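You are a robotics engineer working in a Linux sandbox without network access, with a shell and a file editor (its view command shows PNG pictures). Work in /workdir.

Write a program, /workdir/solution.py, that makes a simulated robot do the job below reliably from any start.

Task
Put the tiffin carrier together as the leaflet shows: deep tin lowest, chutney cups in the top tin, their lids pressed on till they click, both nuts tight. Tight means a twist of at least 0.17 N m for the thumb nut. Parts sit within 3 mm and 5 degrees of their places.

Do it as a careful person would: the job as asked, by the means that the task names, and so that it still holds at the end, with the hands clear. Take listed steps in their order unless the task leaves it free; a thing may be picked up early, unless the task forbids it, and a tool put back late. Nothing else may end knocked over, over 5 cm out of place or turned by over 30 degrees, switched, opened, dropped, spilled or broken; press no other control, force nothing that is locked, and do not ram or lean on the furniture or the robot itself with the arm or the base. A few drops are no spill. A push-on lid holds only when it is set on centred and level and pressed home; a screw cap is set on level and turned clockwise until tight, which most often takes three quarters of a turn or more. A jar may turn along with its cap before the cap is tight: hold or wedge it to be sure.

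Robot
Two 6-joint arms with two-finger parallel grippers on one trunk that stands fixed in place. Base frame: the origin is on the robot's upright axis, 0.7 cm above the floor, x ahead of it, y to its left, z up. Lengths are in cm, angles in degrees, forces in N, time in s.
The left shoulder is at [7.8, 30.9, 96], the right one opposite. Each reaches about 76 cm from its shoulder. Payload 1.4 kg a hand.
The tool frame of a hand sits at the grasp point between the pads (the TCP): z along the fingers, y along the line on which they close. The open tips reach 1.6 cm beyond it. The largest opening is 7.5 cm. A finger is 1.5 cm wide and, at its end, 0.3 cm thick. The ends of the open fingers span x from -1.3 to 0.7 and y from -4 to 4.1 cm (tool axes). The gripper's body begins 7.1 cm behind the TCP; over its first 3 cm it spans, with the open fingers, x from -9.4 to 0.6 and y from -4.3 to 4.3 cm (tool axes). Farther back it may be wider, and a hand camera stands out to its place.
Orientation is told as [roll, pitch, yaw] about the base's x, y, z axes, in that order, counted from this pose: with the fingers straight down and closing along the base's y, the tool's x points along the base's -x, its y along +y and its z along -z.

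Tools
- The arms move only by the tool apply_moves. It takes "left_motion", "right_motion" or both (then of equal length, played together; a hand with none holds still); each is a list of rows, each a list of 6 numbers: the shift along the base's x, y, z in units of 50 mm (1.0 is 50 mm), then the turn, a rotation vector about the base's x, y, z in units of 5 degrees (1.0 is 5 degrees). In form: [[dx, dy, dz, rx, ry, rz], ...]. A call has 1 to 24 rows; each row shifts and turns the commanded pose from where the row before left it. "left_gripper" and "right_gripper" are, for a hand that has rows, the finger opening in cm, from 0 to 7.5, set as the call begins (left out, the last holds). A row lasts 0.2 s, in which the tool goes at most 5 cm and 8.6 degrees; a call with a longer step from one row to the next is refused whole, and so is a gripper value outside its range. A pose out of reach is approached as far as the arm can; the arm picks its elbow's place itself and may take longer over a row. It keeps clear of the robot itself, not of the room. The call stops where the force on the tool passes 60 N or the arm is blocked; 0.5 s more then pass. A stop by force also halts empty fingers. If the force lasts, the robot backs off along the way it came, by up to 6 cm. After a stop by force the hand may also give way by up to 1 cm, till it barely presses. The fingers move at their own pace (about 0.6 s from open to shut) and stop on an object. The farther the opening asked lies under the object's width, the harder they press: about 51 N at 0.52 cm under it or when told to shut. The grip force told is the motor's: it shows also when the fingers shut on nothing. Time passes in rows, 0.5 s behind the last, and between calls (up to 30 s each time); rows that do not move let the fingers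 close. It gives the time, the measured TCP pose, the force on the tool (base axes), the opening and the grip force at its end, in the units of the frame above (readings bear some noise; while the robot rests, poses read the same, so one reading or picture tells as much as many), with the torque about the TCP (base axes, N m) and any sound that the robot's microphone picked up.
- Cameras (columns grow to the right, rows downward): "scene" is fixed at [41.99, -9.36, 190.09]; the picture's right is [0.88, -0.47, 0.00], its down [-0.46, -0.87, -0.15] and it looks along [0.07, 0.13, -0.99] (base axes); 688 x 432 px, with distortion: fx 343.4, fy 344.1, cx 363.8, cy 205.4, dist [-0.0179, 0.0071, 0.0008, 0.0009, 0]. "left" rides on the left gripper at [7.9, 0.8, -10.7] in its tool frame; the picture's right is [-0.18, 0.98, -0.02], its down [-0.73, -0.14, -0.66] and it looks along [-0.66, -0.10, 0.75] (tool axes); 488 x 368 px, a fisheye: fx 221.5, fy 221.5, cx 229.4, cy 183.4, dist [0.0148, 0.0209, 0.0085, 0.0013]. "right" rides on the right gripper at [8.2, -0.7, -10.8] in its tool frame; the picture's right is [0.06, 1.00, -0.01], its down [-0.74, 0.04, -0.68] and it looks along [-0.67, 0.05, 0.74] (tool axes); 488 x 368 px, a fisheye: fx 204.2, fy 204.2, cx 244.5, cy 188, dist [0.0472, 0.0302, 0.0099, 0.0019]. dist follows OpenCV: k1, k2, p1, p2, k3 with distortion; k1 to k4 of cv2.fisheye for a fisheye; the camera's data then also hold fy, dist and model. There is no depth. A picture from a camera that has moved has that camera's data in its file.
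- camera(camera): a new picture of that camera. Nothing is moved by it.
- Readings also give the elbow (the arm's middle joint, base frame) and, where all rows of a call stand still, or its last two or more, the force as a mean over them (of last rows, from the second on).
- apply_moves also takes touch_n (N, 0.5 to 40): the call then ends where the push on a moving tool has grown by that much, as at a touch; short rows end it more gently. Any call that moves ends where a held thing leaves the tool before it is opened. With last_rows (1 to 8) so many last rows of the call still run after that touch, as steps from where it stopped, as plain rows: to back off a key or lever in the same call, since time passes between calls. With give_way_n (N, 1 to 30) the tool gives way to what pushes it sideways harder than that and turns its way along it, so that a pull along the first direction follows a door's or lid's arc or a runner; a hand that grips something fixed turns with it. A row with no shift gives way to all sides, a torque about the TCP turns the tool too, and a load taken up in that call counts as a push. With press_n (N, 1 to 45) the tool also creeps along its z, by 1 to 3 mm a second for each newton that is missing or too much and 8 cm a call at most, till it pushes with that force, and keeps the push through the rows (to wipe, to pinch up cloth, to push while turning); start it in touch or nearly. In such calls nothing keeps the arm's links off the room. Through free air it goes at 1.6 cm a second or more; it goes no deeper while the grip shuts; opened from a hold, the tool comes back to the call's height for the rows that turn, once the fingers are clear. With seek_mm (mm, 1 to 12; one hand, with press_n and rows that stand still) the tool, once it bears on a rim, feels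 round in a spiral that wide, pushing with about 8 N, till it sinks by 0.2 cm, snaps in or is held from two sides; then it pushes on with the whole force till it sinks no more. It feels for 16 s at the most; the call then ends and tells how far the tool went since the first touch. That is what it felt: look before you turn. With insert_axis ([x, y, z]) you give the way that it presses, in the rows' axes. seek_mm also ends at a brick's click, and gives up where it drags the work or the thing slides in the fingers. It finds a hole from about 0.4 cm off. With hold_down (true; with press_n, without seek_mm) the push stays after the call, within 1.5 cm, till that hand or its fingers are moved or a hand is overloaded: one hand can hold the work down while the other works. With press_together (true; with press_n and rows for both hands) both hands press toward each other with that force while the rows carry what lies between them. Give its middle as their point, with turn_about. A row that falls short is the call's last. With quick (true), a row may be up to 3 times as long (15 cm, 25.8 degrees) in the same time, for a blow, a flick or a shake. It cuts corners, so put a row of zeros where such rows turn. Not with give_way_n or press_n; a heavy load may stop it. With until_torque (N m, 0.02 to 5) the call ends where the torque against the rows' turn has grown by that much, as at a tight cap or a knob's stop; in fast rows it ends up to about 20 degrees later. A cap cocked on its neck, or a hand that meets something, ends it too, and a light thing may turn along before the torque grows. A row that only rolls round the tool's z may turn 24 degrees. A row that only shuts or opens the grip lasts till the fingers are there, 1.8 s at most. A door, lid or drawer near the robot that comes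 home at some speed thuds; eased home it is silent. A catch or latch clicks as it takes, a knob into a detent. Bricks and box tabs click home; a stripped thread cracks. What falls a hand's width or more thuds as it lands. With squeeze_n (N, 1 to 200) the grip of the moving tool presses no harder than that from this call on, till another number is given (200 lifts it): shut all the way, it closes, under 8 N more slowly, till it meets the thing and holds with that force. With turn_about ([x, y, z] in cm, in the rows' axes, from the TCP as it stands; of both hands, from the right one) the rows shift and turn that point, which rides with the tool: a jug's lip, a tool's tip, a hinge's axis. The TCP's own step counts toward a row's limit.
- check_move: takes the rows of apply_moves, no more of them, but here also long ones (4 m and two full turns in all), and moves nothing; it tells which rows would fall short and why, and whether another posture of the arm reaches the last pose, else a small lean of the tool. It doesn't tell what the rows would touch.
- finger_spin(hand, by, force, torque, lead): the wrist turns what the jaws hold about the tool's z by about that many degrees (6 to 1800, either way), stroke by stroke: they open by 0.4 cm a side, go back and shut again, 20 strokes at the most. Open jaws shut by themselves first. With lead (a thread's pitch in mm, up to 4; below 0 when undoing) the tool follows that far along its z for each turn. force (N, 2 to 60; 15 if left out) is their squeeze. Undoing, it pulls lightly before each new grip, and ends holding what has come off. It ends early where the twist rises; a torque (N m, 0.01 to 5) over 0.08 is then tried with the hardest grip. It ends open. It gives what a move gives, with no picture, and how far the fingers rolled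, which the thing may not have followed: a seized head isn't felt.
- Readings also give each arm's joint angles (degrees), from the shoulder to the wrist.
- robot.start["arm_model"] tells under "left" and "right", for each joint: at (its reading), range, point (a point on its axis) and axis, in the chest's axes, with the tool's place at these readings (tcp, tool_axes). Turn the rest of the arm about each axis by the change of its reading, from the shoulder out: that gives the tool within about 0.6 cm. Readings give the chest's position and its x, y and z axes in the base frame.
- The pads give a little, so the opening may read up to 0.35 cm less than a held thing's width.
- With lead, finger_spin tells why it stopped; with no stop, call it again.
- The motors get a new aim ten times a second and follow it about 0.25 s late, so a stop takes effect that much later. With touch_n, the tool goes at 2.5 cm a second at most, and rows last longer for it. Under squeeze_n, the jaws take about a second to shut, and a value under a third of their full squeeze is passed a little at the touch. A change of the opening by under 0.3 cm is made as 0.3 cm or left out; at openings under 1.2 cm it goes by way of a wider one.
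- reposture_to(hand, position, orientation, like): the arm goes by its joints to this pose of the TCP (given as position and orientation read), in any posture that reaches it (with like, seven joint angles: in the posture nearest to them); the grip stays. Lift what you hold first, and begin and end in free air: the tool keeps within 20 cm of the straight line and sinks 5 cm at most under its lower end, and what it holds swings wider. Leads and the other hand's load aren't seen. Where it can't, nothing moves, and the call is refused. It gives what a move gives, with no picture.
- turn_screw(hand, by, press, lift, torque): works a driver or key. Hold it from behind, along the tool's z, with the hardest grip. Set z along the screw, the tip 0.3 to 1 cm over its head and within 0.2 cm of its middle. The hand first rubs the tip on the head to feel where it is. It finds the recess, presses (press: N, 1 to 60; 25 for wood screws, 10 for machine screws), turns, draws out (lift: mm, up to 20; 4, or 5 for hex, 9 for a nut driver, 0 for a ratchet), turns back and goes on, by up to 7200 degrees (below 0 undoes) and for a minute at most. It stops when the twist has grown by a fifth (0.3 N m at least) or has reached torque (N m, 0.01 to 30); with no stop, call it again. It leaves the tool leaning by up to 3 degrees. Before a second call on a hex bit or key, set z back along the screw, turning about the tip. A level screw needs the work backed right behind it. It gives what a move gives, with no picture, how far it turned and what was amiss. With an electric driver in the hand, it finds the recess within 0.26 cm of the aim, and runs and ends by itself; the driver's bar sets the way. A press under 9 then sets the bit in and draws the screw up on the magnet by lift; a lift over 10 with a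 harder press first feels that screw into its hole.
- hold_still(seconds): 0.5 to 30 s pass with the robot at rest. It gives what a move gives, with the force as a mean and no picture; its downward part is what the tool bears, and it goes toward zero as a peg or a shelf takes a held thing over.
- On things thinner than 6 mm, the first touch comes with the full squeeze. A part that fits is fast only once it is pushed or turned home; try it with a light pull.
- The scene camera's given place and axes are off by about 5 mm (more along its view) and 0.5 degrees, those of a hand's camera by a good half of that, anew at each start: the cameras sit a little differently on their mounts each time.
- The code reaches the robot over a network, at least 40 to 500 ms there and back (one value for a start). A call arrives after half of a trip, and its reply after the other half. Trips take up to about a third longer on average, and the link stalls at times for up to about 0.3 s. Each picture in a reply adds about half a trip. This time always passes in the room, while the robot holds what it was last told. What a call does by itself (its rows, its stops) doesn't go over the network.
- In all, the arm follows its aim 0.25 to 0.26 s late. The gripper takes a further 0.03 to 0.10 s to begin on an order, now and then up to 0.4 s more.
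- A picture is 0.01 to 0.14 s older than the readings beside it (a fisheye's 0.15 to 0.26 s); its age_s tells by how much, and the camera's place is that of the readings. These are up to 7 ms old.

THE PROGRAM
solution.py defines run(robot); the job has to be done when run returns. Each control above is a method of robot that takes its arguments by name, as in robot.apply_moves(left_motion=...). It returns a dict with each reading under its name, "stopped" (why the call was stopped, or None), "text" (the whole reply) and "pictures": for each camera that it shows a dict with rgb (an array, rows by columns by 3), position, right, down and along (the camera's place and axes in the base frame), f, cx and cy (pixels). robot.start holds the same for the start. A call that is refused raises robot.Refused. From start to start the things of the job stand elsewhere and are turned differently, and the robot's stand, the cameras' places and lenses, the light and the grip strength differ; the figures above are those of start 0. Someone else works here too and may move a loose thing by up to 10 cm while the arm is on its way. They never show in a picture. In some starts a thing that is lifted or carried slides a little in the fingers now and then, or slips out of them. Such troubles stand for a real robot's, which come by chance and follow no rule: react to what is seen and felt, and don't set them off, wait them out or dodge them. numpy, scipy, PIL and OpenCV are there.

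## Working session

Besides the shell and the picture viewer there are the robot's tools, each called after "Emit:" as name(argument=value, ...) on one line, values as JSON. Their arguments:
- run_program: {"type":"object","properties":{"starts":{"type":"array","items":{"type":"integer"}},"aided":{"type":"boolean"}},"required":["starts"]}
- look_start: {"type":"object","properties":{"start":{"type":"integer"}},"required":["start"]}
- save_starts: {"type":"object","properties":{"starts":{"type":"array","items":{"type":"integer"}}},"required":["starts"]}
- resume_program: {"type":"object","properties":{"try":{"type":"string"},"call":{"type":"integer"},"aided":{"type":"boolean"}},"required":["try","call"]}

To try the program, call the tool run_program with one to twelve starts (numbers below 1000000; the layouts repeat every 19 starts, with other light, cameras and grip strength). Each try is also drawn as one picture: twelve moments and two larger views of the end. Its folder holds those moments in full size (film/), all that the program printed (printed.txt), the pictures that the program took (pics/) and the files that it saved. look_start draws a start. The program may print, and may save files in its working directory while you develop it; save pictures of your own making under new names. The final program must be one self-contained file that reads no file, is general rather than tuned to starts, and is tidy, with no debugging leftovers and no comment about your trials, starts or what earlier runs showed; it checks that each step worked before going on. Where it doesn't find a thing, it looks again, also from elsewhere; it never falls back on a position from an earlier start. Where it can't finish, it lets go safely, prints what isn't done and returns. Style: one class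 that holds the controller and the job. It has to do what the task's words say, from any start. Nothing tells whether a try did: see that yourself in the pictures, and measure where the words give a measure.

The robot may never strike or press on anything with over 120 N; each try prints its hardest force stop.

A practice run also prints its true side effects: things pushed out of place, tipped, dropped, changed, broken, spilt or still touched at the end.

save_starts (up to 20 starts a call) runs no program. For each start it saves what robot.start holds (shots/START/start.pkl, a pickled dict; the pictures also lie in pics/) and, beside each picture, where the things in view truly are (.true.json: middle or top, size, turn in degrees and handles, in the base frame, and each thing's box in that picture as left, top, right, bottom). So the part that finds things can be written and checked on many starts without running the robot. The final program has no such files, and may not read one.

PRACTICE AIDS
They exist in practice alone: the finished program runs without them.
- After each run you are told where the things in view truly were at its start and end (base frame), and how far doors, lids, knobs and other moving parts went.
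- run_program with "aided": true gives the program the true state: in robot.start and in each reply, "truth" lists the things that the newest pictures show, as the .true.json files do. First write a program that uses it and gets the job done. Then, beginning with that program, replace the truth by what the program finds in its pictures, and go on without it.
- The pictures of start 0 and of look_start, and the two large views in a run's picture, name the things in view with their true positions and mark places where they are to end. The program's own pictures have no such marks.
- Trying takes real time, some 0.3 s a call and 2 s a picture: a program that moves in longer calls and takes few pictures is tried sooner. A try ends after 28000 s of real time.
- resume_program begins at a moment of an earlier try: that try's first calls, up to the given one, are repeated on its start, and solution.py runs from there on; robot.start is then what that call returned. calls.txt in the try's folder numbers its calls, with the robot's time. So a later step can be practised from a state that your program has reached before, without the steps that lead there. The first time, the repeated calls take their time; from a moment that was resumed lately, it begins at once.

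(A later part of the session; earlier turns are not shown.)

```bash
cd /workdir; cat src/c_vision.py src/d_estimate.py
```

```text
# ---------------------------------------------------------------- pictures

def open_view(picture):
    """A picture with its lens, and the maps that the outline fits work on."""
    rgb = np.asarray(picture['rgb'])
    view = Record(rgb=rgb, fisheye=picture.get('model') == 'fisheye', dist=picture['dist'],
                  focal=np.array([picture['f'], picture['fy']]), centre=np.array([picture['cx'], picture['cy']]),
                  smooth=cv2.GaussianBlur(rgb.astype(np.float32), (0, 0), 0.7))
    axes = np.array([picture['right'], picture['down'], picture['along']]).T
    view.given = pose(picture['position'], Rotation.from_matrix(axes).as_matrix())
    unlit = cv2.morphologyEx((rgb.max(2) < 6).astype(np.uint8), cv2.MORPH_OPEN, np.ones((5, 5)))
    glare = cv2.erode((rgb.min(2) > 240).astype(np.uint8), np.ones((7, 7)))
    view.lit = cv2.dilate(unlit, np.ones((7, 7))) + glare == 0
    view.lit[:3] = view.lit[-3:] = view.lit[:, :3] = view.lit[:, -3:] = False
    across, down = (cv2.Sobel(view.smooth, cv2.CV_32F, *order) / 8 for order in ((1, 0), (0, 1)))
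    slopes = np.stack([norm(across * math.cos(a) + down * math.sin(a)) for a in np.arange(8) * math.pi / 8])
    slopes = slopes / (slopes.max(0) + 6)
    view.slopes = np.stack([cv2.GaussianBlur(layer, (0, 0), 1.0) for layer in slopes ** 3 - np.mean(slopes ** 3, 0)])
    return view


def project(view, points):
    """Pixels of points given in the camera's axes."""
    k = view.dist
    if view.fisheye:
        radius = np.hypot(points[..., 0], points[..., 1]) + 1e-9
        angle = np.arctan2(radius, points[..., 2]).clip(0, 1.6)
        square = angle ** 2
        scale = angle * (1 + square * (k[0] + square * (k[1] + square * (k[2] + square * k[3])))) / radius
        return points[..., :2] * scale[..., None] * view.focal + view.centre
    x, y = (np.clip(points[..., axis] / np.maximum(points[..., 2], 1e-3), -3, 3) for axis in (0, 1))
    square = x * x + y * y
    scale = 1 + square * (k[0] + square * (k[1] + square * k[4]))
    return np.stack([x * scale + 2 * k[2] * x * y + k[3] * (square + 2 * x * x),
                     y * scale + 2 * k[3] * x * y + k[2] * (square + 2 * y * y)], -1) * view.focal + view.centre


def lookup(layer, pixels):
    index = np.rint(pixels).astype(int)
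    return layer[index[..., 1].clip(0, layer.shape[0] - 1), index[..., 0].clip(0, layer.shape[1] - 1)]


def sample(image, pixels):
    pixels = pixels.astype(np.float32)
    return cv2.remap(image, pixels[..., 0], pixels[..., 1], cv2.INTER_LINEAR, borderMode=cv2.BORDER_REPLICATE)


def cover(view, mask, points):
    """Marks the hull of these points, given in the camera's axes."""
    points = points[points[:, 2] > -0.1 * norm(points)]
    if len(points) > 2:
        cv2.fillConvexPoly(mask, cv2.convexHull(np.rint(project(view, points)).astype(np.int32)), 1)


def bundle(edges):
    """Edges as arrays over all their points. The ends are the points out at the rods, which tell a part's yaw."""
    points, tangents, signs, trust = zip(*edges)
    curves = np.repeat(np.arange(len(edges)), [len(curve) for curve in points])
    points = np.vstack(points)
    return Record(points=points, tangents=np.vstack(tangents), curves=curves, signs=np.array(signs)[curves],
                  trust=np.array(trust)[curves], ends=norm(points[:, :2]) > 6.05)


def subset(edges, keep):
    return Record(**{name: values[keep] for name, values in vars(edges).items()})


def trace(view, frame, scale, edges):
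    """Pixels and normals of an outline, and how the pixels move with the part's twist and size."""
    points = carry(frame, scale * edges.points)
    pixels = project(view, points)
    by_shift = np.stack([project(view, points + 0.01 * axis) - pixels for axis in frame[:3, :3].T], -1) / 0.01
    lever = edges.points[:, None]
    motion = np.concatenate([by_shift, np.cross(scale * lever, by_shift), np.sum(by_shift * lever, -1)[..., None]], -1)
    return pixels, unit(np.einsum('nij,nj->ni', by_shift, edges.tangents))[:, ::-1] * [1, -1], motion


def nearest_edges(view, pixels, normals, signs, reach):
    """For each outline point, how far along its normal the picture has an edge, and how clear that is."""
    steps = np.arange(-reach - 1, reach + 1.01, 0.5)
    across = pixels[:, None] + steps[:, None] * normals[:, None]
    along = normals[:, None, ::-1] * [1, -1]
    before, middle, after = (sample(view.smooth, across + side * along) for side in (-1, 0, 1))
    profile = (before + middle + after) / 3
    rise = (profile[:, 3:-1] - profile[:, 1:-3]) / 1.7
    slope = norm(rise) * np.where(rise.sum(-1) * signs[:, None] >= 0, 1, 0.35)
    peaks = np.zeros_like(slope)
    peaks[:, 1:-1] = slope[:, 1:-1] * (slope[:, 1:-1] >= slope[:, :-2]) * (slope[:, 1:-1] > slope[:, 2:])
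    peaks *= peaks > 0.55 * norm(after - before)[:, 2:-2]
    steps = steps[2:-2]
    best = np.argmax(np.sqrt(peaks) * np.exp(-(steps / reach) ** 2), 1).clip(1, len(steps) - 2)
    rows = np.arange(len(best))
    left, top, right = (slope[rows, best + side] for side in (-1, 0, 1))
    offset = steps[best] + 0.5 * np.clip(0.5 * (left - right) / np.minimum(left - 2 * top + right, -1e-6), -1, 1)
    return offset, np.clip((peaks[rows, best] - 3) / 9, 0, 1) * lookup(view.clear, pixels)


def probes(view, pixels, normals, motion, edges, count):
    """Some points of a traced outline, chosen by how far its edges are trusted, with the map to look them up in."""
    weights = np.cumsum(edges.trust * (1 + 2 * edges.ends))
    some = np.searchsorted(weights, np.linspace(0.004, 0.996, min(len(pixels), count)) * weights[-1])
    layers = np.rint(np.arctan2(normals[some, 1], normals[some, 0]) / (math.pi / 8)).astype(int) % 8
    return Record(slopes=view.slopes, clear=view.clear, pixels=pixels[some], motion=motion[some], layers=layers)


def search(outlines, prior):
    """The change of pose and size, among those the prior allows, that puts the outlines' probes on the most edges."""
    def score(changes):
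        total = 0
        for each in outlines:
            moved = each.pixels + (changes @ each.motion.reshape(-1, len(prior)).T).reshape(len(changes), -1, 2)
            x, y = (np.rint(moved[..., axis]).astype(int).clip(0, each.clear.shape[1 - axis] - 1) for axis in (0, 1))
            total += np.sum(each.slopes[each.layers, y, x] * each.clear[y, x], 1)
        return total / len(motion)

    values, vectors = np.linalg.eigh(prior)
    root = vectors * np.sqrt(values.clip(0))
    motion = np.vstack([each.motion for each in outlines]) @ root
    sizes, axes = np.linalg.eigh(np.einsum('nij,nik->jk', motion, motion) / len(motion))
    sizes = np.sqrt(sizes.clip(1e-9))
    if sizes.max() < 1.2:
        return np.zeros(len(prior))
    random, guesses = np.random.default_rng(0), np.zeros((1, len(prior)))
    spread = 1.3 * (sizes > 0.5)
    for count, width in ((int(np.clip(40 * sizes[-1] * sizes[-2], 1000, 8000)), 2.0), (2000, 1.0), (1000, 0.5), (500, 0)):
        guesses = np.resize(guesses, (count, len(prior))) + spread * random.normal(size=(count, len(prior))) @ axes.T
        guesses = guesses[np.argsort(0.002 * np.sum(guesses ** 2, 1) - score(guesses @ root.T))[:count // 100]]
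        spread = np.minimum(0.5, width / sizes) * (sizes > 0.5)
    return root @ guesses[0]


def fit(view, frame, scale, visible, prior):
    """Fits an outline to the picture. `visible` gives the edges to be seen after a change; `prior` is the
    covariance of the part's twist against the camera and of its size. Returns the change found, the
    picture's information on it, and the share of the outline that the picture bears out."""
    change, moved = np.zeros(7), math.inf
    for searches in range(3):
        edges = visible(change)
        if len(edges.points) < 12:
            return None
        if moved > 6 and searches < 2:
            pixels, normals, motion = trace(view, frame @ nudge(change), scale + change[6], edges)
            better = search([probes(view, pixels - motion @ change, normals, motion, edges, 120)], prior)
            change, moved = better, norm(motion @ (better - change)).mean()
        else:
            break
    member = np.eye(edges.curves.max() + 1)[edges.curves]
    # A whole edge may seem displaced by glare or by an error of the model.
    slack = 0.3 ** 2 + (0.025 * view.focal[0] / norm(frame[:3, 3])) ** 2
    used = np.ones(len(member))
    for reach in (3.5, 2.5, 2.0, 2.0):
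        pixels, normals, motion = trace(view, frame @ nudge(change), scale + change[6], edges)
        offset, clarity = nearest_edges(view, pixels, normals, edges.signs, reach)
        slope = np.einsum('ni,nij->nj', normals, motion)
        target, miss = offset + slope @ change, offset
        for width in np.linspace(reach, reach / 3, 4):
            weight = used * clarity / (1 + (miss / width) ** 2) ** 2 / 0.6 ** 2
            weighted = slope.T * weight
            shared, total = weighted @ member, weight @ member + 1 / slack
            information = weighted @ slope - shared / total @ shared.T
            evidence = weighted @ target - shared / total @ (weight * target @ member)
            change = prior @ np.linalg.solve(np.eye(7) + information @ prior, evidence)
            miss = target - slope @ change
            miss -= 0.5 * member @ (weight * miss @ member / total)
        agreement = clarity * np.exp(-0.5 * (miss / 0.8) ** 2)
        if reach == 2.0:
            used = (agreement @ member / (member.sum(0) + 1) > 0.22)[edges.curves]
            used &= ~edges.ends | (agreement @ edges.ends > 0.35 * edges.ends.sum())
    weights = edges.trust * (1 + edges.ends)
    return Record(change=change, information=information, evidence=evidence, weight=weights.sum(),
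                  share=agreement @ weights / weights.sum(), pixels=pixels, agreement=agreement, edges=edges,
                  surprise=change @ np.linalg.solve(np.eye(7) + information @ prior, evidence))


def spreads(across, up, lean, yaw):
    """Standard deviations of a twist, from cm and degrees."""
    return np.array([across, across, up, lean * DEG, lean * DEG, yaw * DEG])


DRIFT = spreads(0.05, 0.05, 0.12, 0.1)
# How far a part may have moved since it was last seen, from little to much.
SLID = [spreads(0.03, 0, 0, 0.2), spreads(0.3, 0, 0, 2.5), spreads(1.2, 0, 0, 8)]
STIRRED = [spreads(0.03, 0.03, 0.3, 0.2), spreads(0.2, 0.2, 2, 2), spreads(0.6, 0.6, 7, 6)]

TUMBLED = STIRRED + [spreads(0.6, 0.6, 16, 10)]
# Until it is known what a picture shows, no single fit is trusted more than this.
ROUGH = np.diag(np.r_[spreads(0.2, 0.3, 2.5, 2), 0.02] ** 2)

WORK_LEVEL = 74.0  # where the search for the table top begins
BOARD = 0.8  # thickness of the boards on the table
REACH = 76.0
HANDY = np.array([43.0, -5.0, 0.0])  # where the carrier is best worked on
# Where the left hand looks at the table from: x, y, azimuth and tilt. The right hand mirrors it.
OUTLOOKS = ((35, 42, 20, 5), (50, 44, 15, 20), (56, 26, -5, 20), (49, 6, -25, 15), (38, 12, -15, 5))
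CELL = 0.25
GRID = np.stack(np.meshgrid(np.arange(18, 86, CELL), np.arange(-68, 72, CELL), 0, indexing='ij'), -1)[:, :, 0]


def on_grid(layer, points):
    return lookup(layer, ((points - GRID[0, 0]) / CELL)[..., 1::-1])


def likeness(flat, edges, yaws):
    """For each cell of a picture laid flat, how well level edges fit around it, at the best of the yaws."""
    along_y, along_x = (cv2.Sobel(flat, cv2.CV_32F, *order) / 8 for order in ((1, 0), (0, 1)))
    field = np.sum((along_x + 1j * along_y) ** 2, -1) / (np.sum(along_x ** 2 + along_y ** 2, -1) + 80)
    half, scores = int(norm(edges.points[:, :2]).max() / CELL) + 3, []
    for yaw in yaws:
        rotation, kernel = turn(UP * yaw * DEG), np.zeros((2 * half + 1, 2 * half + 1), np.complex64)
        cells = np.rint(edges.points @ rotation.T / CELL).astype(int) + half
        np.add.at(kernel, (cells[:, 0], cells[:, 1]), -(edges.tangents @ rotation.T @ [1, 1j, 0]) ** 2 / len(cells))
        scores.append(sum(cv2.filter2D(part(field).astype(np.float32), -1, part(kernel)) for part in (np.real, np.imag)))
    return np.max(scores, 0)


class Trouble(Exception):
    """A step went wrong."""


class TiffinAssembler:
    """The robot's controller, its knowledge of the table, and the job."""

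    def __init__(self, robot):
        self.robot = robot
        self.mean, self.covariance = np.zeros(0), np.zeros((0, 0))
        self.size = self.unknowns([0.03])
        self.scene_error = self.unknowns(spreads(0.5, 0.8, 0.5, 0.5))
        self.left, self.right = self.arms = [self.make_arm(name, robot.start) for name in ('left', 'right')]
        self.kit = [Record(key=key, kind=kind, parent=None, local=np.eye(4), ids=self.unknowns(np.zeros(6)),
                           seat=None, askew=False, fast=False, turned=0.0) for key, kind in enumerate(KIT)]
        self.parts = []  # those of the kit whose place is known
        self.frame = self.kit[0]
        self.rested = True
        self.clicks = 0
        self.table = WORK_LEVEL
        self.wood = np.zeros(GRID.shape[:2])  # 1 on a board, -1 on the bare table
        self.inland = np.full(GRID.shape[:2], 9.0)  # how far each cell is from the table's edge

    def make_arm(self, name, start):
        model, chest = start['arm_model'][name], np.array(start['chest position'])
        turning = [0, 1, 3, 4, 5, 6]
        arm = Record(name=name, kind='arm', turning=turning, load=None, opening=start[name + '_width'],
                     at=np.array(model['at'])[turning], limits=np.array(model['range'])[turning],
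                     points=np.array(model['point'])[turning] + chest, axes=unit(np.array(model['axis'])[turning]),
                     tool_at=pose(model['tcp'] + chest, Rotation.from_matrix(np.transpose(model['tool_axes'])).as_matrix()),
                     joint_error=self.unknowns(ERROR_SPREADS), foot_error=self.unknowns(spreads(0.9, 0.4, 0.5, 0.5)),
                     tool_error=self.unknowns(spreads(0.1, 0.1, 0.25, 0.25)), drift=self.unknowns(DRIFT),
                     mount_error=self.unknowns(spreads(0.2, 0.25, 0.3, 0.3)))
        measure_links(arm)
        arm.angles = arm.at
        self.read_arm(arm, start)
        arm.aim, arm.astray, arm.way_back = arm.reading, False, None
        arm.mount = inverse(arm.reading) @ open_view(start['pictures'][name]).given
        arm.surfaces = {}
        return arm

    def other(self, arm):
        return self.right if arm is self.left else self.left

    # ------------------------------------------------------------ the estimate

    def unknowns(self, deviations):
        known = len(self.mean)
        ids = known + np.arange(len(deviations))
        self.mean = np.pad(self.mean, (0, len(ids)))
        self.covariance = np.pad(self.covariance, (0, len(ids)))
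        self.covariance[ids, ids] = np.square(deviations)
        return ids

    @property
    def scale(self):
        return 1 + self.mean[self.size[0]]

    def true_tool(self, arm, angles, reading):
        """Where the tool truly is at these readings, and how its twist depends on the unknowns."""
        nominal, points, axes = forward(arm, angles)
        terms = error_terms(angles, nominal, points, axes)
        bent = forward(arm, angles + terms @ self.mean[arm.joint_error])[0]
        foot = pose(arm.shoulder)
        tool = (foot @ nudge(self.mean[arm.foot_error]) @ inverse(foot) @ bent @ inverse(nominal) @ reading
                @ nudge(self.mean[arm.tool_error] + self.mean[arm.drift]))
        slope = np.zeros((6, len(self.mean)))
        slope[:, arm.joint_error] = np.vstack([np.cross(points, axes).T, axes.T]) @ terms * DEG
        slope[:, arm.foot_error] = adjoint(foot)
        slope[:, arm.tool_error] = slope[:, arm.drift] = adjoint(tool)
        return tool, slope

    def locate(self, thing):
        """The pose of an arm's tool or of a part, and how its twist depends on the unknowns."""
        if thing is None:
            return np.eye(4), np.zeros((6, len(self.mean)))
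        if thing.kind == 'arm':
            return self.true_tool(thing, thing.angles, thing.reading)
        frame, slope = self.locate(thing.parent)
        frame = frame @ thing.local
        slope[:, thing.ids] = adjoint(frame)
        return frame, slope

    def where(self, thing):
        if thing is None or thing.kind == 'arm':
            return self.locate(thing)[0]
        return self.where(thing.parent) @ thing.local

    def locate_camera(self, view):
        if view.arm is None:
            frame, slope, ids = view.given, np.zeros((6, len(self.mean))), self.scene_error
        else:
            frame, slope = self.true_tool(view.arm, view.angles, view.reading)
            frame, ids = frame @ view.arm.mount, view.arm.mount_error
        frame = frame @ nudge(self.mean[ids])
        slope[:, ids] = adjoint(frame)
        return frame, slope

    def doubt(self, part, against=None):
        """The covariance of a part's twist, in its own axes, against another thing."""
        frame, slope = self.locate(part)
        slope = adjoint(inverse(frame)) @ (slope - self.locate(against)[1])
        return slope @ self.covariance @ slope.T

    def family(self, part):
        """A part and all that rides on it."""
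        return [each for each in self.kit if each is part or each.parent is part]

    def forget(self, part):
        self.parts = [each for each in self.parts if each not in self.family(part)]
        self.attach(part, None)

    def put(self, part, parent, local, deviations):
        """Forgets what was known of a part's pose and starts from this one."""
        part.parent, part.local = parent, local
        self.covariance[part.ids] = 0
        self.covariance[:, part.ids] = 0
        self.loosen(part, deviations)

    def loosen(self, part, deviations):
        self.covariance[part.ids, part.ids] += np.square(deviations)

    def attach(self, part, parent):
        """From now on the part rides with this parent."""
        (frame, slope), (holder, holder_slope) = self.locate(part), self.locate(parent)
        change = np.eye(len(self.mean))
        change[part.ids] = adjoint(inverse(frame)) @ (slope - holder_slope)
        self.covariance = change @ self.covariance @ change.T
        part.parent, part.local = parent, inverse(holder) @ frame

    def snapshot(self):
        return self.mean.copy(), self.covariance.copy(), [part.local for part in self.kit]

    def restore(self, snapshot):
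        self.mean, self.covariance = snapshot[0].copy(), snapshot[1].copy()
        for part, local in zip(self.kit, snapshot[2]):
            part.local = local

    def absorb(self, slope, noise, information, evidence):
        """Takes in evidence on the quantities slope @ unknowns + noise."""
        link = self.covariance @ slope.T
        gain = link @ np.linalg.inv(np.eye(len(slope)) + information @ (slope @ link + noise))
        self.mean = self.mean + gain @ evidence
        covariance = self.covariance - gain @ information @ link.T
        self.covariance = (covariance + covariance.T) / 2
        for part in self.parts:
            part.local = part.local @ nudge(self.mean[part.ids])
            self.mean[part.ids] = 0

    def assume(self, part, against, wanted, deviations):
        """Takes in that a part has this pose against another thing, within the deviations."""
        (frame, slope), (holder, holder_slope) = self.locate(part), self.locate(against)
        off = inverse(frame) @ holder @ wanted
        information = np.diag(1 / np.square(deviations))
        self.absorb(adjoint(inverse(frame)) @ (slope - holder_slope), 0, information,
                    information @ np.r_[off[:3, 3], turn_vector(off[:3, :3])])

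    # ------------------------------------------------------------ looking

    def take_picture(self, arm=None):
        """A picture from an arm's camera or from the scene camera, with the robot's own depth in it."""
        if not self.rested:
            self.send(self.left, [], rest=1)
        name = arm.name if arm else 'scene'
        view = open_view(self.robot.camera(camera=name)['pictures'][name])
        view.arm = arm
        if arm:
            arm.reading = view.given @ inverse(arm.mount)
            view.angles, view.reading = arm.angles, arm.reading
        self.mask_robot(view)
        return view

    def mask_robot(self, view):
        to_camera = inverse(self.locate_camera(view)[0])
        view.depth = np.full(view.lit.shape, np.inf)
        for arm in self.arms:
            blocks = [carry(self.where(arm), block_surface(block, 2.0)) for block in hand_blocks(arm.width, arm.mount)]
            if arm is view.arm:
                blocks = blocks[:-2]
            else:
                joints = forward(arm, arm.angles)[1]
                corners = 4.2 * np.array(list(itertools.product((1, -1), repeat=3)))
                blocks += [np.vstack([joints[a] + corners, joints[b] + corners]) for a, b in ((1, 2), (2, 3), (3, 4))]
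            for block in blocks:
                points, mask = carry(to_camera, block), np.zeros(view.lit.shape, np.uint8)
                cover(view, mask, points)
                mask = cv2.dilate(mask, np.ones((5, 5))) > 0
                view.depth[mask] = np.minimum(view.depth[mask], norm(points).min())

    def fit_fingers(self, view):
        """Finds how the camera sits on the hand."""
        (tool, slope), (camera, camera_slope) = self.locate(view.arm), self.locate_camera(view)
        frame = inverse(camera) @ tool
        slope = np.vstack([adjoint(inverse(tool)) @ (slope - camera_slope), np.zeros(len(self.mean))])
        edges = bundle(finger_outline(view.arm.width, inverse(frame)[:3, 3]))
        noise = np.diag(np.r_[spreads(0.04, 0.04, 0.1, 0.1), 0] ** 2)
        view.clear = view.lit
        found = fit(view, frame, 1.0, lambda _: edges, slope @ self.covariance @ slope.T + noise)
        if found.share > 0.45:
            self.absorb(slope, noise, found.information, found.evidence)

    def visible_edges(self, view, part, change=np.zeros(6)):
        """The edges of a part that nothing hides in a picture, after a change of its pose."""
        camera, place = self.locate_camera(view)[0], self.where(part) @ nudge(change)
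        frame = inverse(camera) @ place
        eye = inverse(frame)[:3, 3] / self.scale
        view.clear = view.lit & (view.depth > norm(frame[:3, 3]) + 2)
        edges = bundle(outline(part.kind, eye, np.clip(3 * norm(eye) / view.focal[0], 0.15, 0.6)))
        edges = subset(edges, lookup(view.clear, project(view, carry(frame, self.scale * edges.points))))
        points, keep = carry(place, self.scale * edges.points), True
        for other in self.parts:
            to_other = inverse(self.where(other))
            eye = carry(to_other, camera[:3, 3])
            if norm(eye) < norm(frame[:3, 3]) + 20:
                keep &= ~hidden(carry(to_other, points) / self.scale, eye / self.scale, SOLIDS[other.kind])
        return subset(edges, keep)

    def match(self, view, part):
        """Fits a part's outline in a picture, without changing the estimate."""
        (frame, slope), (camera, camera_slope) = self.locate(part), self.locate_camera(view)
        slope = np.vstack([adjoint(inverse(frame)) @ (slope - camera_slope), np.eye(len(self.mean))[self.size]])
        frame = inverse(camera) @ frame
        distance = norm(frame[:3, 3])
        noise = np.diag(np.r_[spreads(0.001 * distance, 0.001 * distance, 0.1, 0.05), 0.003] ** 2)
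        found = fit(view, frame, self.scale, partial(self.visible_edges, view, part), slope @ self.covariance @ slope.T + noise)
        if found:
            found.slope, found.noise = slope, noise
        return found

    def seek(self, part, views, slack):
        """Moves a part, within the slack, to where its outline meets the most edges in all the pictures at once."""
        ways = np.diag(slack)
        if part.parent in self.arms:  # it mostly slides along the pads, or swings about the line between them
            ways = np.hstack([adjoint(inverse(part.local) @ pose(UP)) * slack * [1, 0.2, 1, 0.2, 1, 0.3], ways[:, 5:] / 2])
        for share in (1.0, 0.1):
            outlines = []
            for view in views:
                edges, frame = self.visible_edges(view, part), inverse(self.locate_camera(view)[0]) @ self.where(part)
                if len(edges.points) > 12:
                    outlines.append(probes(view, *trace(view, frame, self.scale, edges), edges, 80))
            if outlines:
                part.local = part.local @ nudge(search(outlines, np.pad(share * ways @ ways.T, (0, 1))))

    def study(self, views, parts, distrust=0):
        """Improves the estimate by the parts' outlines. Tells what share of them the pictures bore out,
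        and how much of them there was to be seen."""
        borne, weight = 0.0, 10.0
        for view in views:
            eye = self.locate_camera(view)[0][:3, 3]
            for part in sorted(parts, key=lambda part: norm(self.where(part)[:3, 3] - eye) / RADIUS[part.kind]):
                found = self.match(view, part)
                if found:
                    if found.weight > 15 and found.share > 0.32 and found.surprise < 30:
                        self.absorb(found.slope, found.noise + distrust, found.information, found.evidence)
                    borne += found.weight * found.share / (1 + (found.surprise / 35) ** 2)
                    weight += found.weight
        return borne / weight, weight - 10

    def follow(self, part, views, slacks):
        """Finds a part that may have moved, with all that rides on it. The least of the slacks that explains
        the pictures counts. Returns whether it was found, or None if it is out of sight."""
        before = best = self.snapshot()
        best_share, best_rank = 0.0, None
        for rank, slack in enumerate(slacks):
            self.restore(before)
            if rank > 1:
                self.seek(part, views, slack)
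            self.loosen(part, slacks[min(rank, 1)])
            share, weight = self.study(views, self.family(part))
            if weight < 20 and rank == 0:
                return None
            if share > max(0.26, 1.03 * best_share + 5 / (weight + 1)):
                best, best_share, best_rank = self.snapshot(), share, rank
            if best_share > (0.64 if rank else 0.72) or rank == 1 and best_rank == 0 and best_share > 0.5:
                break
        self.restore(best)
        return best_share > 0

    def look(self, arms, but=None):
        """Pictures from the arms' cameras, tied in by the parts that lie on the table."""
        views = [self.take_picture(arm) for arm in arms]
        self.study(views, [part for part in self.parts if part.parent is None and part not in (self.frame, but)])
        return views
```

```bash
cd /workdir; cat src/e_motion.py src/f_grasp.py
```

```text
    # ------------------------------------------------------------ moving

    def read_arm(self, arm, reply):
        angles = np.array(reply[arm.name + '_joint angles'])[arm.turning]
        # What the arm's error model leaves out changes as the arm moves.
        kept = math.exp(-norm(angles - arm.angles) / 40)
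        self.mean[arm.drift] *= kept
        self.covariance[arm.drift] *= kept
        self.covariance[:, arm.drift] *= kept
        self.covariance[arm.drift, arm.drift] += (1 - kept ** 2) * DRIFT ** 2
        rotation = Rotation.from_euler('xyz', reply[arm.name + '_orientation'], degrees=True).as_matrix()
        arm.angles, arm.reading = angles, pose(reply[arm.name + '_position'], rotation @ FINGERS_DOWN)
        arm.width, arm.grip = reply[arm.name + '_width'], reply[arm.name + '_grip_force']
        arm.force, arm.moment = np.array(reply[arm.name + '_ft_force']), np.array(reply[arm.name + '_moment'])

    def reading_for(self, arm, tool):
        """What the arm reads when its tool truly has this pose."""
        reading = tool
        for _ in range(2):
            reading = reading @ inverse(self.true_tool(arm, joint_angles(arm, reading)[0], reading)[0]) @ tool
        return reading

    def spare(self, arm, tool):
        """How many degrees the tightest joint has to spare at this true pose of the tool."""
        foot = pose(arm.shoulder)
        angles, stretch = joint_angles(arm, foot @ nudge(-self.mean[arm.foot_error]) @ inverse(foot) @ tool)
        angles = angles - self.mean[arm.joint_error[:6]]
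        return min(stretch, np.min(angles - arm.limits[:, 0]), np.min(arm.limits[:, 1] - angles))

    def send(self, arm, aims, pace=4.5, rest=0, **options):
        """Leads the commanded pose through the aims, by at most `pace` cm a row, and rests some rows."""
        rows = []
        for aim in aims:
            step = gap(arm.aim, aim)
            count = max(1, math.ceil(max(norm(step[:3]) / pace, norm(step[3:]) / DEG / min(8, 4 * pace))))
            rows += [list(np.r_[step[:3], step[3:] / DEG] / 5 / count)] * count
            arm.aim = aim
        self.rested = not aims and not options
        rows += [[0.0] * 6] * rest
        for first in range(0, len(rows), 24):
            reply = self.robot.apply_moves(**{arm.name + '_motion': rows[first:first + 24]}, **options)
            for each in self.arms:
                self.read_arm(each, reply)
            self.clicks += any(sound in (reply.get('heard') or '') for sound in ('snap', 'click'))
            if reply['stopped'] or 'out of reach' in reply['text']:
                arm.aim, arm.astray = arm.reading, True
                raise Trouble(f'the {arm.name} arm was stopped: {reply["stopped"] or "out of reach"}')

    def aim_anew(self, arm):
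        """After a stop the commanded pose is known only roughly. In free air, this sets it."""
        if arm.astray:
            arm.aim, arm.astray, self.rested = arm.reading, False, False
            orientation = Rotation.from_matrix(arm.aim[:3, :3] @ FINGERS_DOWN).as_euler('xyz', degrees=True)
            self.read_arm(arm, self.robot.reposture_to(hand=arm.name, position=arm.aim[:3, 3].tolist(),
                                                       orientation=orientation.tolist(), like=np.insert(arm.angles, 2, 0).tolist()))

    def set_fingers(self, arm, opening, **options):
        if opening != arm.opening or options:
            arm.opening = opening
            self.send(arm, [], rest=1, **{arm.name + '_gripper': opening}, **options)

    def surface(self, arm, width, spacing=0.5):
        key = round(width, 1), spacing
        if key not in arm.surfaces:
            blocks = hand_blocks(key[0], arm.mount)
            arm.surfaces[key] = np.vstack([block_surface(block, spacing * (1 if k < 6 else 1.8))
                                           for k, block in enumerate(blocks)])
        return arm.surfaces[key]

    def obstacles(self, ignore=()):
        return [obstacle(self.where(part), self.scale * SOLIDS[part.kind]) for part in self.parts if part not in ignore]

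    def surroundings(self, arm):
        """All that a moving arm has to keep clear of: the parts, the table and the other arm."""
        other = self.other(arm)
        elbow, wrist = forward(other, other.angles)[1][2:4]
        along = unit(wrist - elbow)
        forearm = pose(elbow, turn(unit(np.cross(UP, along)) * math.acos(along[2])))
        return self.obstacles([arm.load]) + [
            obstacle(np.eye(4), np.array([(0, 0, 0, 200, self.table - 9, self.table + BOARD)])),
            obstacle(self.where(other), hand_tubes(other.width, other.mount)),
            obstacle(forearm, np.array([(0, 0, 0, 5.0, -4, other.lower)]))]

    def ground(self, points):
        """The height of the table or of a board under each point."""
        return self.table + BOARD * (on_grid(self.wood, points) > 0)

    def clearance(self, points, obstacles, enough=3.0):
        """How far the points keep from the obstacles, as far as that is less than enough."""
        low, high = points.min(0), points.max(0)
        for to_part, tubes, centre, radius in obstacles:
            if norm(centre - centre.clip(low, high)) < radius + enough:
                near = points[norm(points - centre) < radius + enough]
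                if len(near):
                    enough = min(enough, distance_to(carry(to_part, near), tubes).min())
        return enough

    def body(self, arm, spacing=0.5):
        """Points on the hand and on what it holds, in the tool's axes."""
        points = self.surface(arm, max(arm.width, arm.opening), spacing)
        if arm.load:
            points = np.vstack([points, carry(arm.load.local, self.scale * np.vstack(SKINS[arm.load.kind]))])
        return points

    def within_reach(self, arm, tool, spare=2.5):
        """The pose, drawn in toward the shoulder as far as the arm needs."""
        for _ in range(40):
            if self.spare(arm, tool) > spare:
                return tool
            tool = shifted(tool, 0.5 * unit((arm.foot - tool[:3, 3]) * [1, 1, 0]))
        return None

    def route(self, arm, target, height):
        """Poses that rise to a height, poses that swing over by the joints, and poses that sink to the target."""
        start = self.where(arm)
        spare = min(2.5, self.spare(arm, start) - 1, self.spare(arm, target) - 1)
        rise, sink = ([end] + [self.within_reach(arm, shifted(end, (z - end[2, 3]) * UP), spare)
                               for z in np.arange(height, end[2, 3] + 0.1, -1.5)[::-1]] for end in (start, target))
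        if any(step is None for step in rise + sink):
            return None
        first, last = rise[-1], sink[-1]
        ends = [joint_angles(arm, end)[0] for end in (first, last)]
        swing = []
        count = 2 + int(max(norm(gap(first, last)[:3]) / 1.5, np.abs(ends[1] - ends[0]).max() / 3))
        for share in np.linspace(0, 1, count)[1:-1]:
            step = forward(arm, ends[0] + share * (ends[1] - ends[0]))[0]
            step[2, 3] = first[2, 3] + share * (last[2, 3] - first[2, 3])
            swing.append(self.within_reach(arm, step, spare))
        return None if any(step is None for step in swing) else (rise, [first] + swing + [last], sink[::-1])

    def travel(self, arm, target, margin=2.5):
        """Moves the hand and its load to the target on the lowest path that keeps clear of everything."""
        self.aim_anew(arm)
        obstacles, points, start = self.surroundings(arm), self.body(arm, 0.8), self.where(arm)
        if norm(gap(start, target) * [1, 1, 1, 20, 20, 20]) < 1.5:
            return

        def clear(steps, needed):
            return all(self.clearance(carry(step, points), obstacles, needed) >= needed for step in steps)

        least = 0.6 * min(self.clearance(carry(end, points), obstacles) for end in (start, target))
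        for height in np.arange(min(start[2, 3], target[2, 3]), self.table + 36, 1.5):
            legs = self.route(arm, target, height)
            if legs and clear(legs[1], margin) and clear(legs[0] + legs[2], least):
                path = [step for leg in legs if len(leg) > 1 for step in leg[2:-1:2] + 2 * leg[-1:]]
                path = path[:-1] or [target]
                self.send(arm, [self.reading_for(arm, step) for step in path])
                return
        raise Trouble(f'the {arm.name} arm finds no free path')

    def glide(self, arm, target, pace=1.0, rest=0):
        """Moves straight to a pose nearby, keeping the command's present lead on the tool."""
        self.send(arm, [advanced(arm.aim, gap(self.where(arm), target))], pace, rest)

    def home_in(self, arm, target, within=0.12):
        """Corrects the command until the fingertips are at the target."""
        for _ in range(8):
            tool = self.where(arm)
            if norm(carry(tool, FINGERTIP) - carry(target, FINGERTIP)) < within:
                break
            self.send(arm, [advanced(arm.aim, 0.6 * gap(tool, target))], 1.0)

    def relax(self, arm):
        """Takes the strain off the arm."""
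        self.send(arm, [arm.reading])

    def lower(self, arm, touch, depth, spots, within, guided=-0.2, way=UP):
        """Steps down to the pose where a touch may come and on by `depth`, or until the hand bears on something.
        It passes that pose only with the spots, given in the tool's axes, in line; below `guided` they
        are given some play. Returns the depth reached."""
        least_lag, waits = math.inf, 0
        for _ in range(90):
            tool = self.where(arm)
            height, lag = tool[2, 3] - touch[2, 3], arm.reading[2, 3] - arm.aim[2, 3]
            least_lag = min(least_lag, lag)
            if height < 0.05 - depth or lag > least_lag + 1.25:
                break
            in_line = shifted(touch, height * way)
            miss = norm((carry(tool, spots) - carry(in_line, spots))[:, :2]).max()
            step = 0.45 * gap(tool, in_line) * (lag < least_lag + 0.85) * max(0.0, 1 - 0.12 * (height < guided) / miss)
            if step.any() and -0.1 < height and miss > within * (1 + waits / 8) + 0.1 * max(0, height - 0.5):
                waits += 1
            else:
                step[:3] -= way * np.clip(0.35 * height, 0.2, 0.9 if lag < least_lag + 0.7 else 0.3)
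            self.send(arm, [advanced(arm.aim, step)])
        return -height

    def draw_back(self, arm):
        """Leaves the thing that the hand has reached for, the way it came."""
        if arm.way_back is not None:
            way, arm.way_back = arm.way_back, None
            self.glide(arm, shifted(self.where(arm), way), 0.6, rest=1)

    def park(self, arm):
        corner = hand_pose([22, -50 * arm.mirror, 100], -40 * arm.mirror, 0)
        if norm(gap(self.where(arm), corner)[:3]) > 4:
            self.travel(arm, corner)

    def clear_hands(self):
        for arm in sorted(self.arms, key=lambda arm: -self.where(arm)[2, 3]):
            self.park(arm)
            self.set_fingers(arm, 7.5)

    def watch(self, arm, spots, avoid=()):
        """Brings a free hand's camera close to the spots, clear of the other hand at the poses to avoid."""
        other, middle = self.other(arm), np.mean(spots, 0)
        screens = [obstacle(tool, hand_tubes(3, other.mount)) for tool in avoid]
        obstacles = self.surroundings(arm)
        self.set_fingers(arm, 7.5)
        points, own = self.body(arm, 1.2), hand_tubes(arm.width, arm.mount)[:-2]
        radial, options = bearing(middle - arm.foot), []
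        for around, aside, tilt, dip, distance in itertools.product(
                (-45, -20, 0, 20, 45), (-35, 0, 35), (0, 15, 30, 45), (25, 40, 55), (16, 19, 22, 26, 30, 35)):
            tool = hand_pose([0, 0, 0], radial + around + aside, tilt)
            eye = middle + distance * (math.sin(dip * DEG) * UP - math.cos(dip * DEG) * heading(radial + around))
            tool = shifted(tool, eye - carry(tool, arm.mount[:3, 3]))
            sights = unit(carry(inverse(tool @ arm.mount), spots))
            if sights[:, 2].min() > 0.5 and sights[:, 1].min() > -0.6:
                options.append((distance + 0.05 * abs(around) + 0.03 * abs(aside) + 0.1 * abs(dip - 40), eye, tool))
        best = None
        for cost, eye, tool in sorted(options, key=lambda option: option[0]):
            if best and cost > best[0]:
                break
            hand = carry(tool, points)
            if self.spare(arm, tool) > 5 and self.clearance(hand, obstacles) >= 3 and self.clearance(hand, screens, 6) >= 6:
                unseen = hidden(carry(inverse(tool), spots), arm.mount[:3, 3], own)
                for to_tool, tubes, _, _ in screens:
                    unseen |= hidden(carry(to_tool, spots), carry(to_tool, eye), tubes)
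                cost += 25 * unseen.mean()
                if best is None or cost < best[0]:
                    best = cost, tool
        if best:
            self.travel(arm, best[1])

    # ------------------------------------------------------------ grasping

    def grasps(self, kind):
        """The ways to hold a part: the tool's pose in the part's axes, and the opening to come with."""
        scale, top = self.scale, self.scale * HEIGHT[kind]

        def grasp(tip, azimuth, tilt, opening, lean=0.0):
            return Record(tool=tip_pose(tip, azimuth, tilt, lean), opening=opening, cost=(tilt / 40) ** 2 + (lean / 30) ** 2)

        if kind in TINS:
            return [grasp(5.72 * scale * heading(around) + (top - 1.9) * UP + (tilt / 36 - 0.7) * heading(around + side),
                          around + side, tilt, 2.0)
                    for around in range(0, 360, 10) if abs(wrapped(around, 180)) > 25
                    for side in (90, -90) for tilt in TILTS]
        if kind == 'frame':
            return [grasp(SPAN * scale * heading(around) + (top - 3.2) * UP + 0.3 * heading(around + side), around + side, tilt, 2.5)
                    for around in (0, 180) for side in (60, 75, 90, 105, 120, -60, -75, -90, -105, -120) for tilt in TILTS[3:7]]
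        if kind == 'handle':
            # The bar is square: it is held by two faces or by two edges, and turns in the fingers otherwise.
            return [grasp((HANDLE.bar_level * scale - math.cos(lean * DEG)) * UP + math.sin(lean * DEG) * heading(azimuth + 90),
                          azimuth, tilt, 4.0, lean)
                    for azimuth in (0, 180) for tilt in (-15,) + TILTS[:-1] for lean in (-41, 0, 41)]
        depth, opening = {'tiffin lid': (1.3, 4.0), 'cup': (0.8, 5.4), 'cup lid': (0.58, 5.4), 'nut': (0.9, 4.0)}[kind]
        return [grasp((top - depth) * UP, azimuth, tilt, opening) for azimuth in range(0, 360, 15) for tilt in TILTS]

    def ease(self, arm, tool, opening, obstacles, rise, caution=1.0):
        """What it costs to bring the hand to a pose from `rise` above it; infinite if it cannot be done."""
        spare = min(self.spare(arm, tool), self.spare(arm, shifted(tool, rise * UP)))
        if spare < 4 * caution:
            return math.inf
        points = carry(tool, self.surface(arm, opening))
        room = self.clearance(points, obstacles, 1.5)
        low = points[points[:, 2] < self.table + BOARD]
        scrape = np.max(self.ground(low) - low[:, 2], initial=0)
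        return math.inf if room < 0.25 * caution else 4 / spare + 0.8 / room + 5 * max(0.0, scrape - 0.2)

    def choose_grasp(self, part, place, goals, rise):
        """The best arm, grasp and goal to take a part from a place straight to one of the goals, or None."""
        obstacles, best = self.obstacles([part]), None
        for arm in self.arms:
            known = {}

            def ease(tool, opening, rise):
                key = (rise, *np.round(tool[:3].ravel(), 2))
                if key not in known:
                    known[key] = self.ease(arm, tool, opening, obstacles, rise)
                return known[key]

            for grasp in sorted(self.grasps(part.kind), key=lambda grasp: grasp.cost):
                if best and grasp.cost + 1.1 > best.cost:
                    break
                cost = grasp.cost + ease(place @ grasp.tool, grasp.opening, 5)
                for goal in goals if cost < math.inf else ():
                    total = cost + ease(goal @ grasp.tool, self.scale * GRIPS[part.kind][0] + RELEASE, rise)
                    if total < (best.cost if best else math.inf):
                        best = Record(part=part, arm=arm, grasp=grasp, goal=goal, cost=total)
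        return best
```

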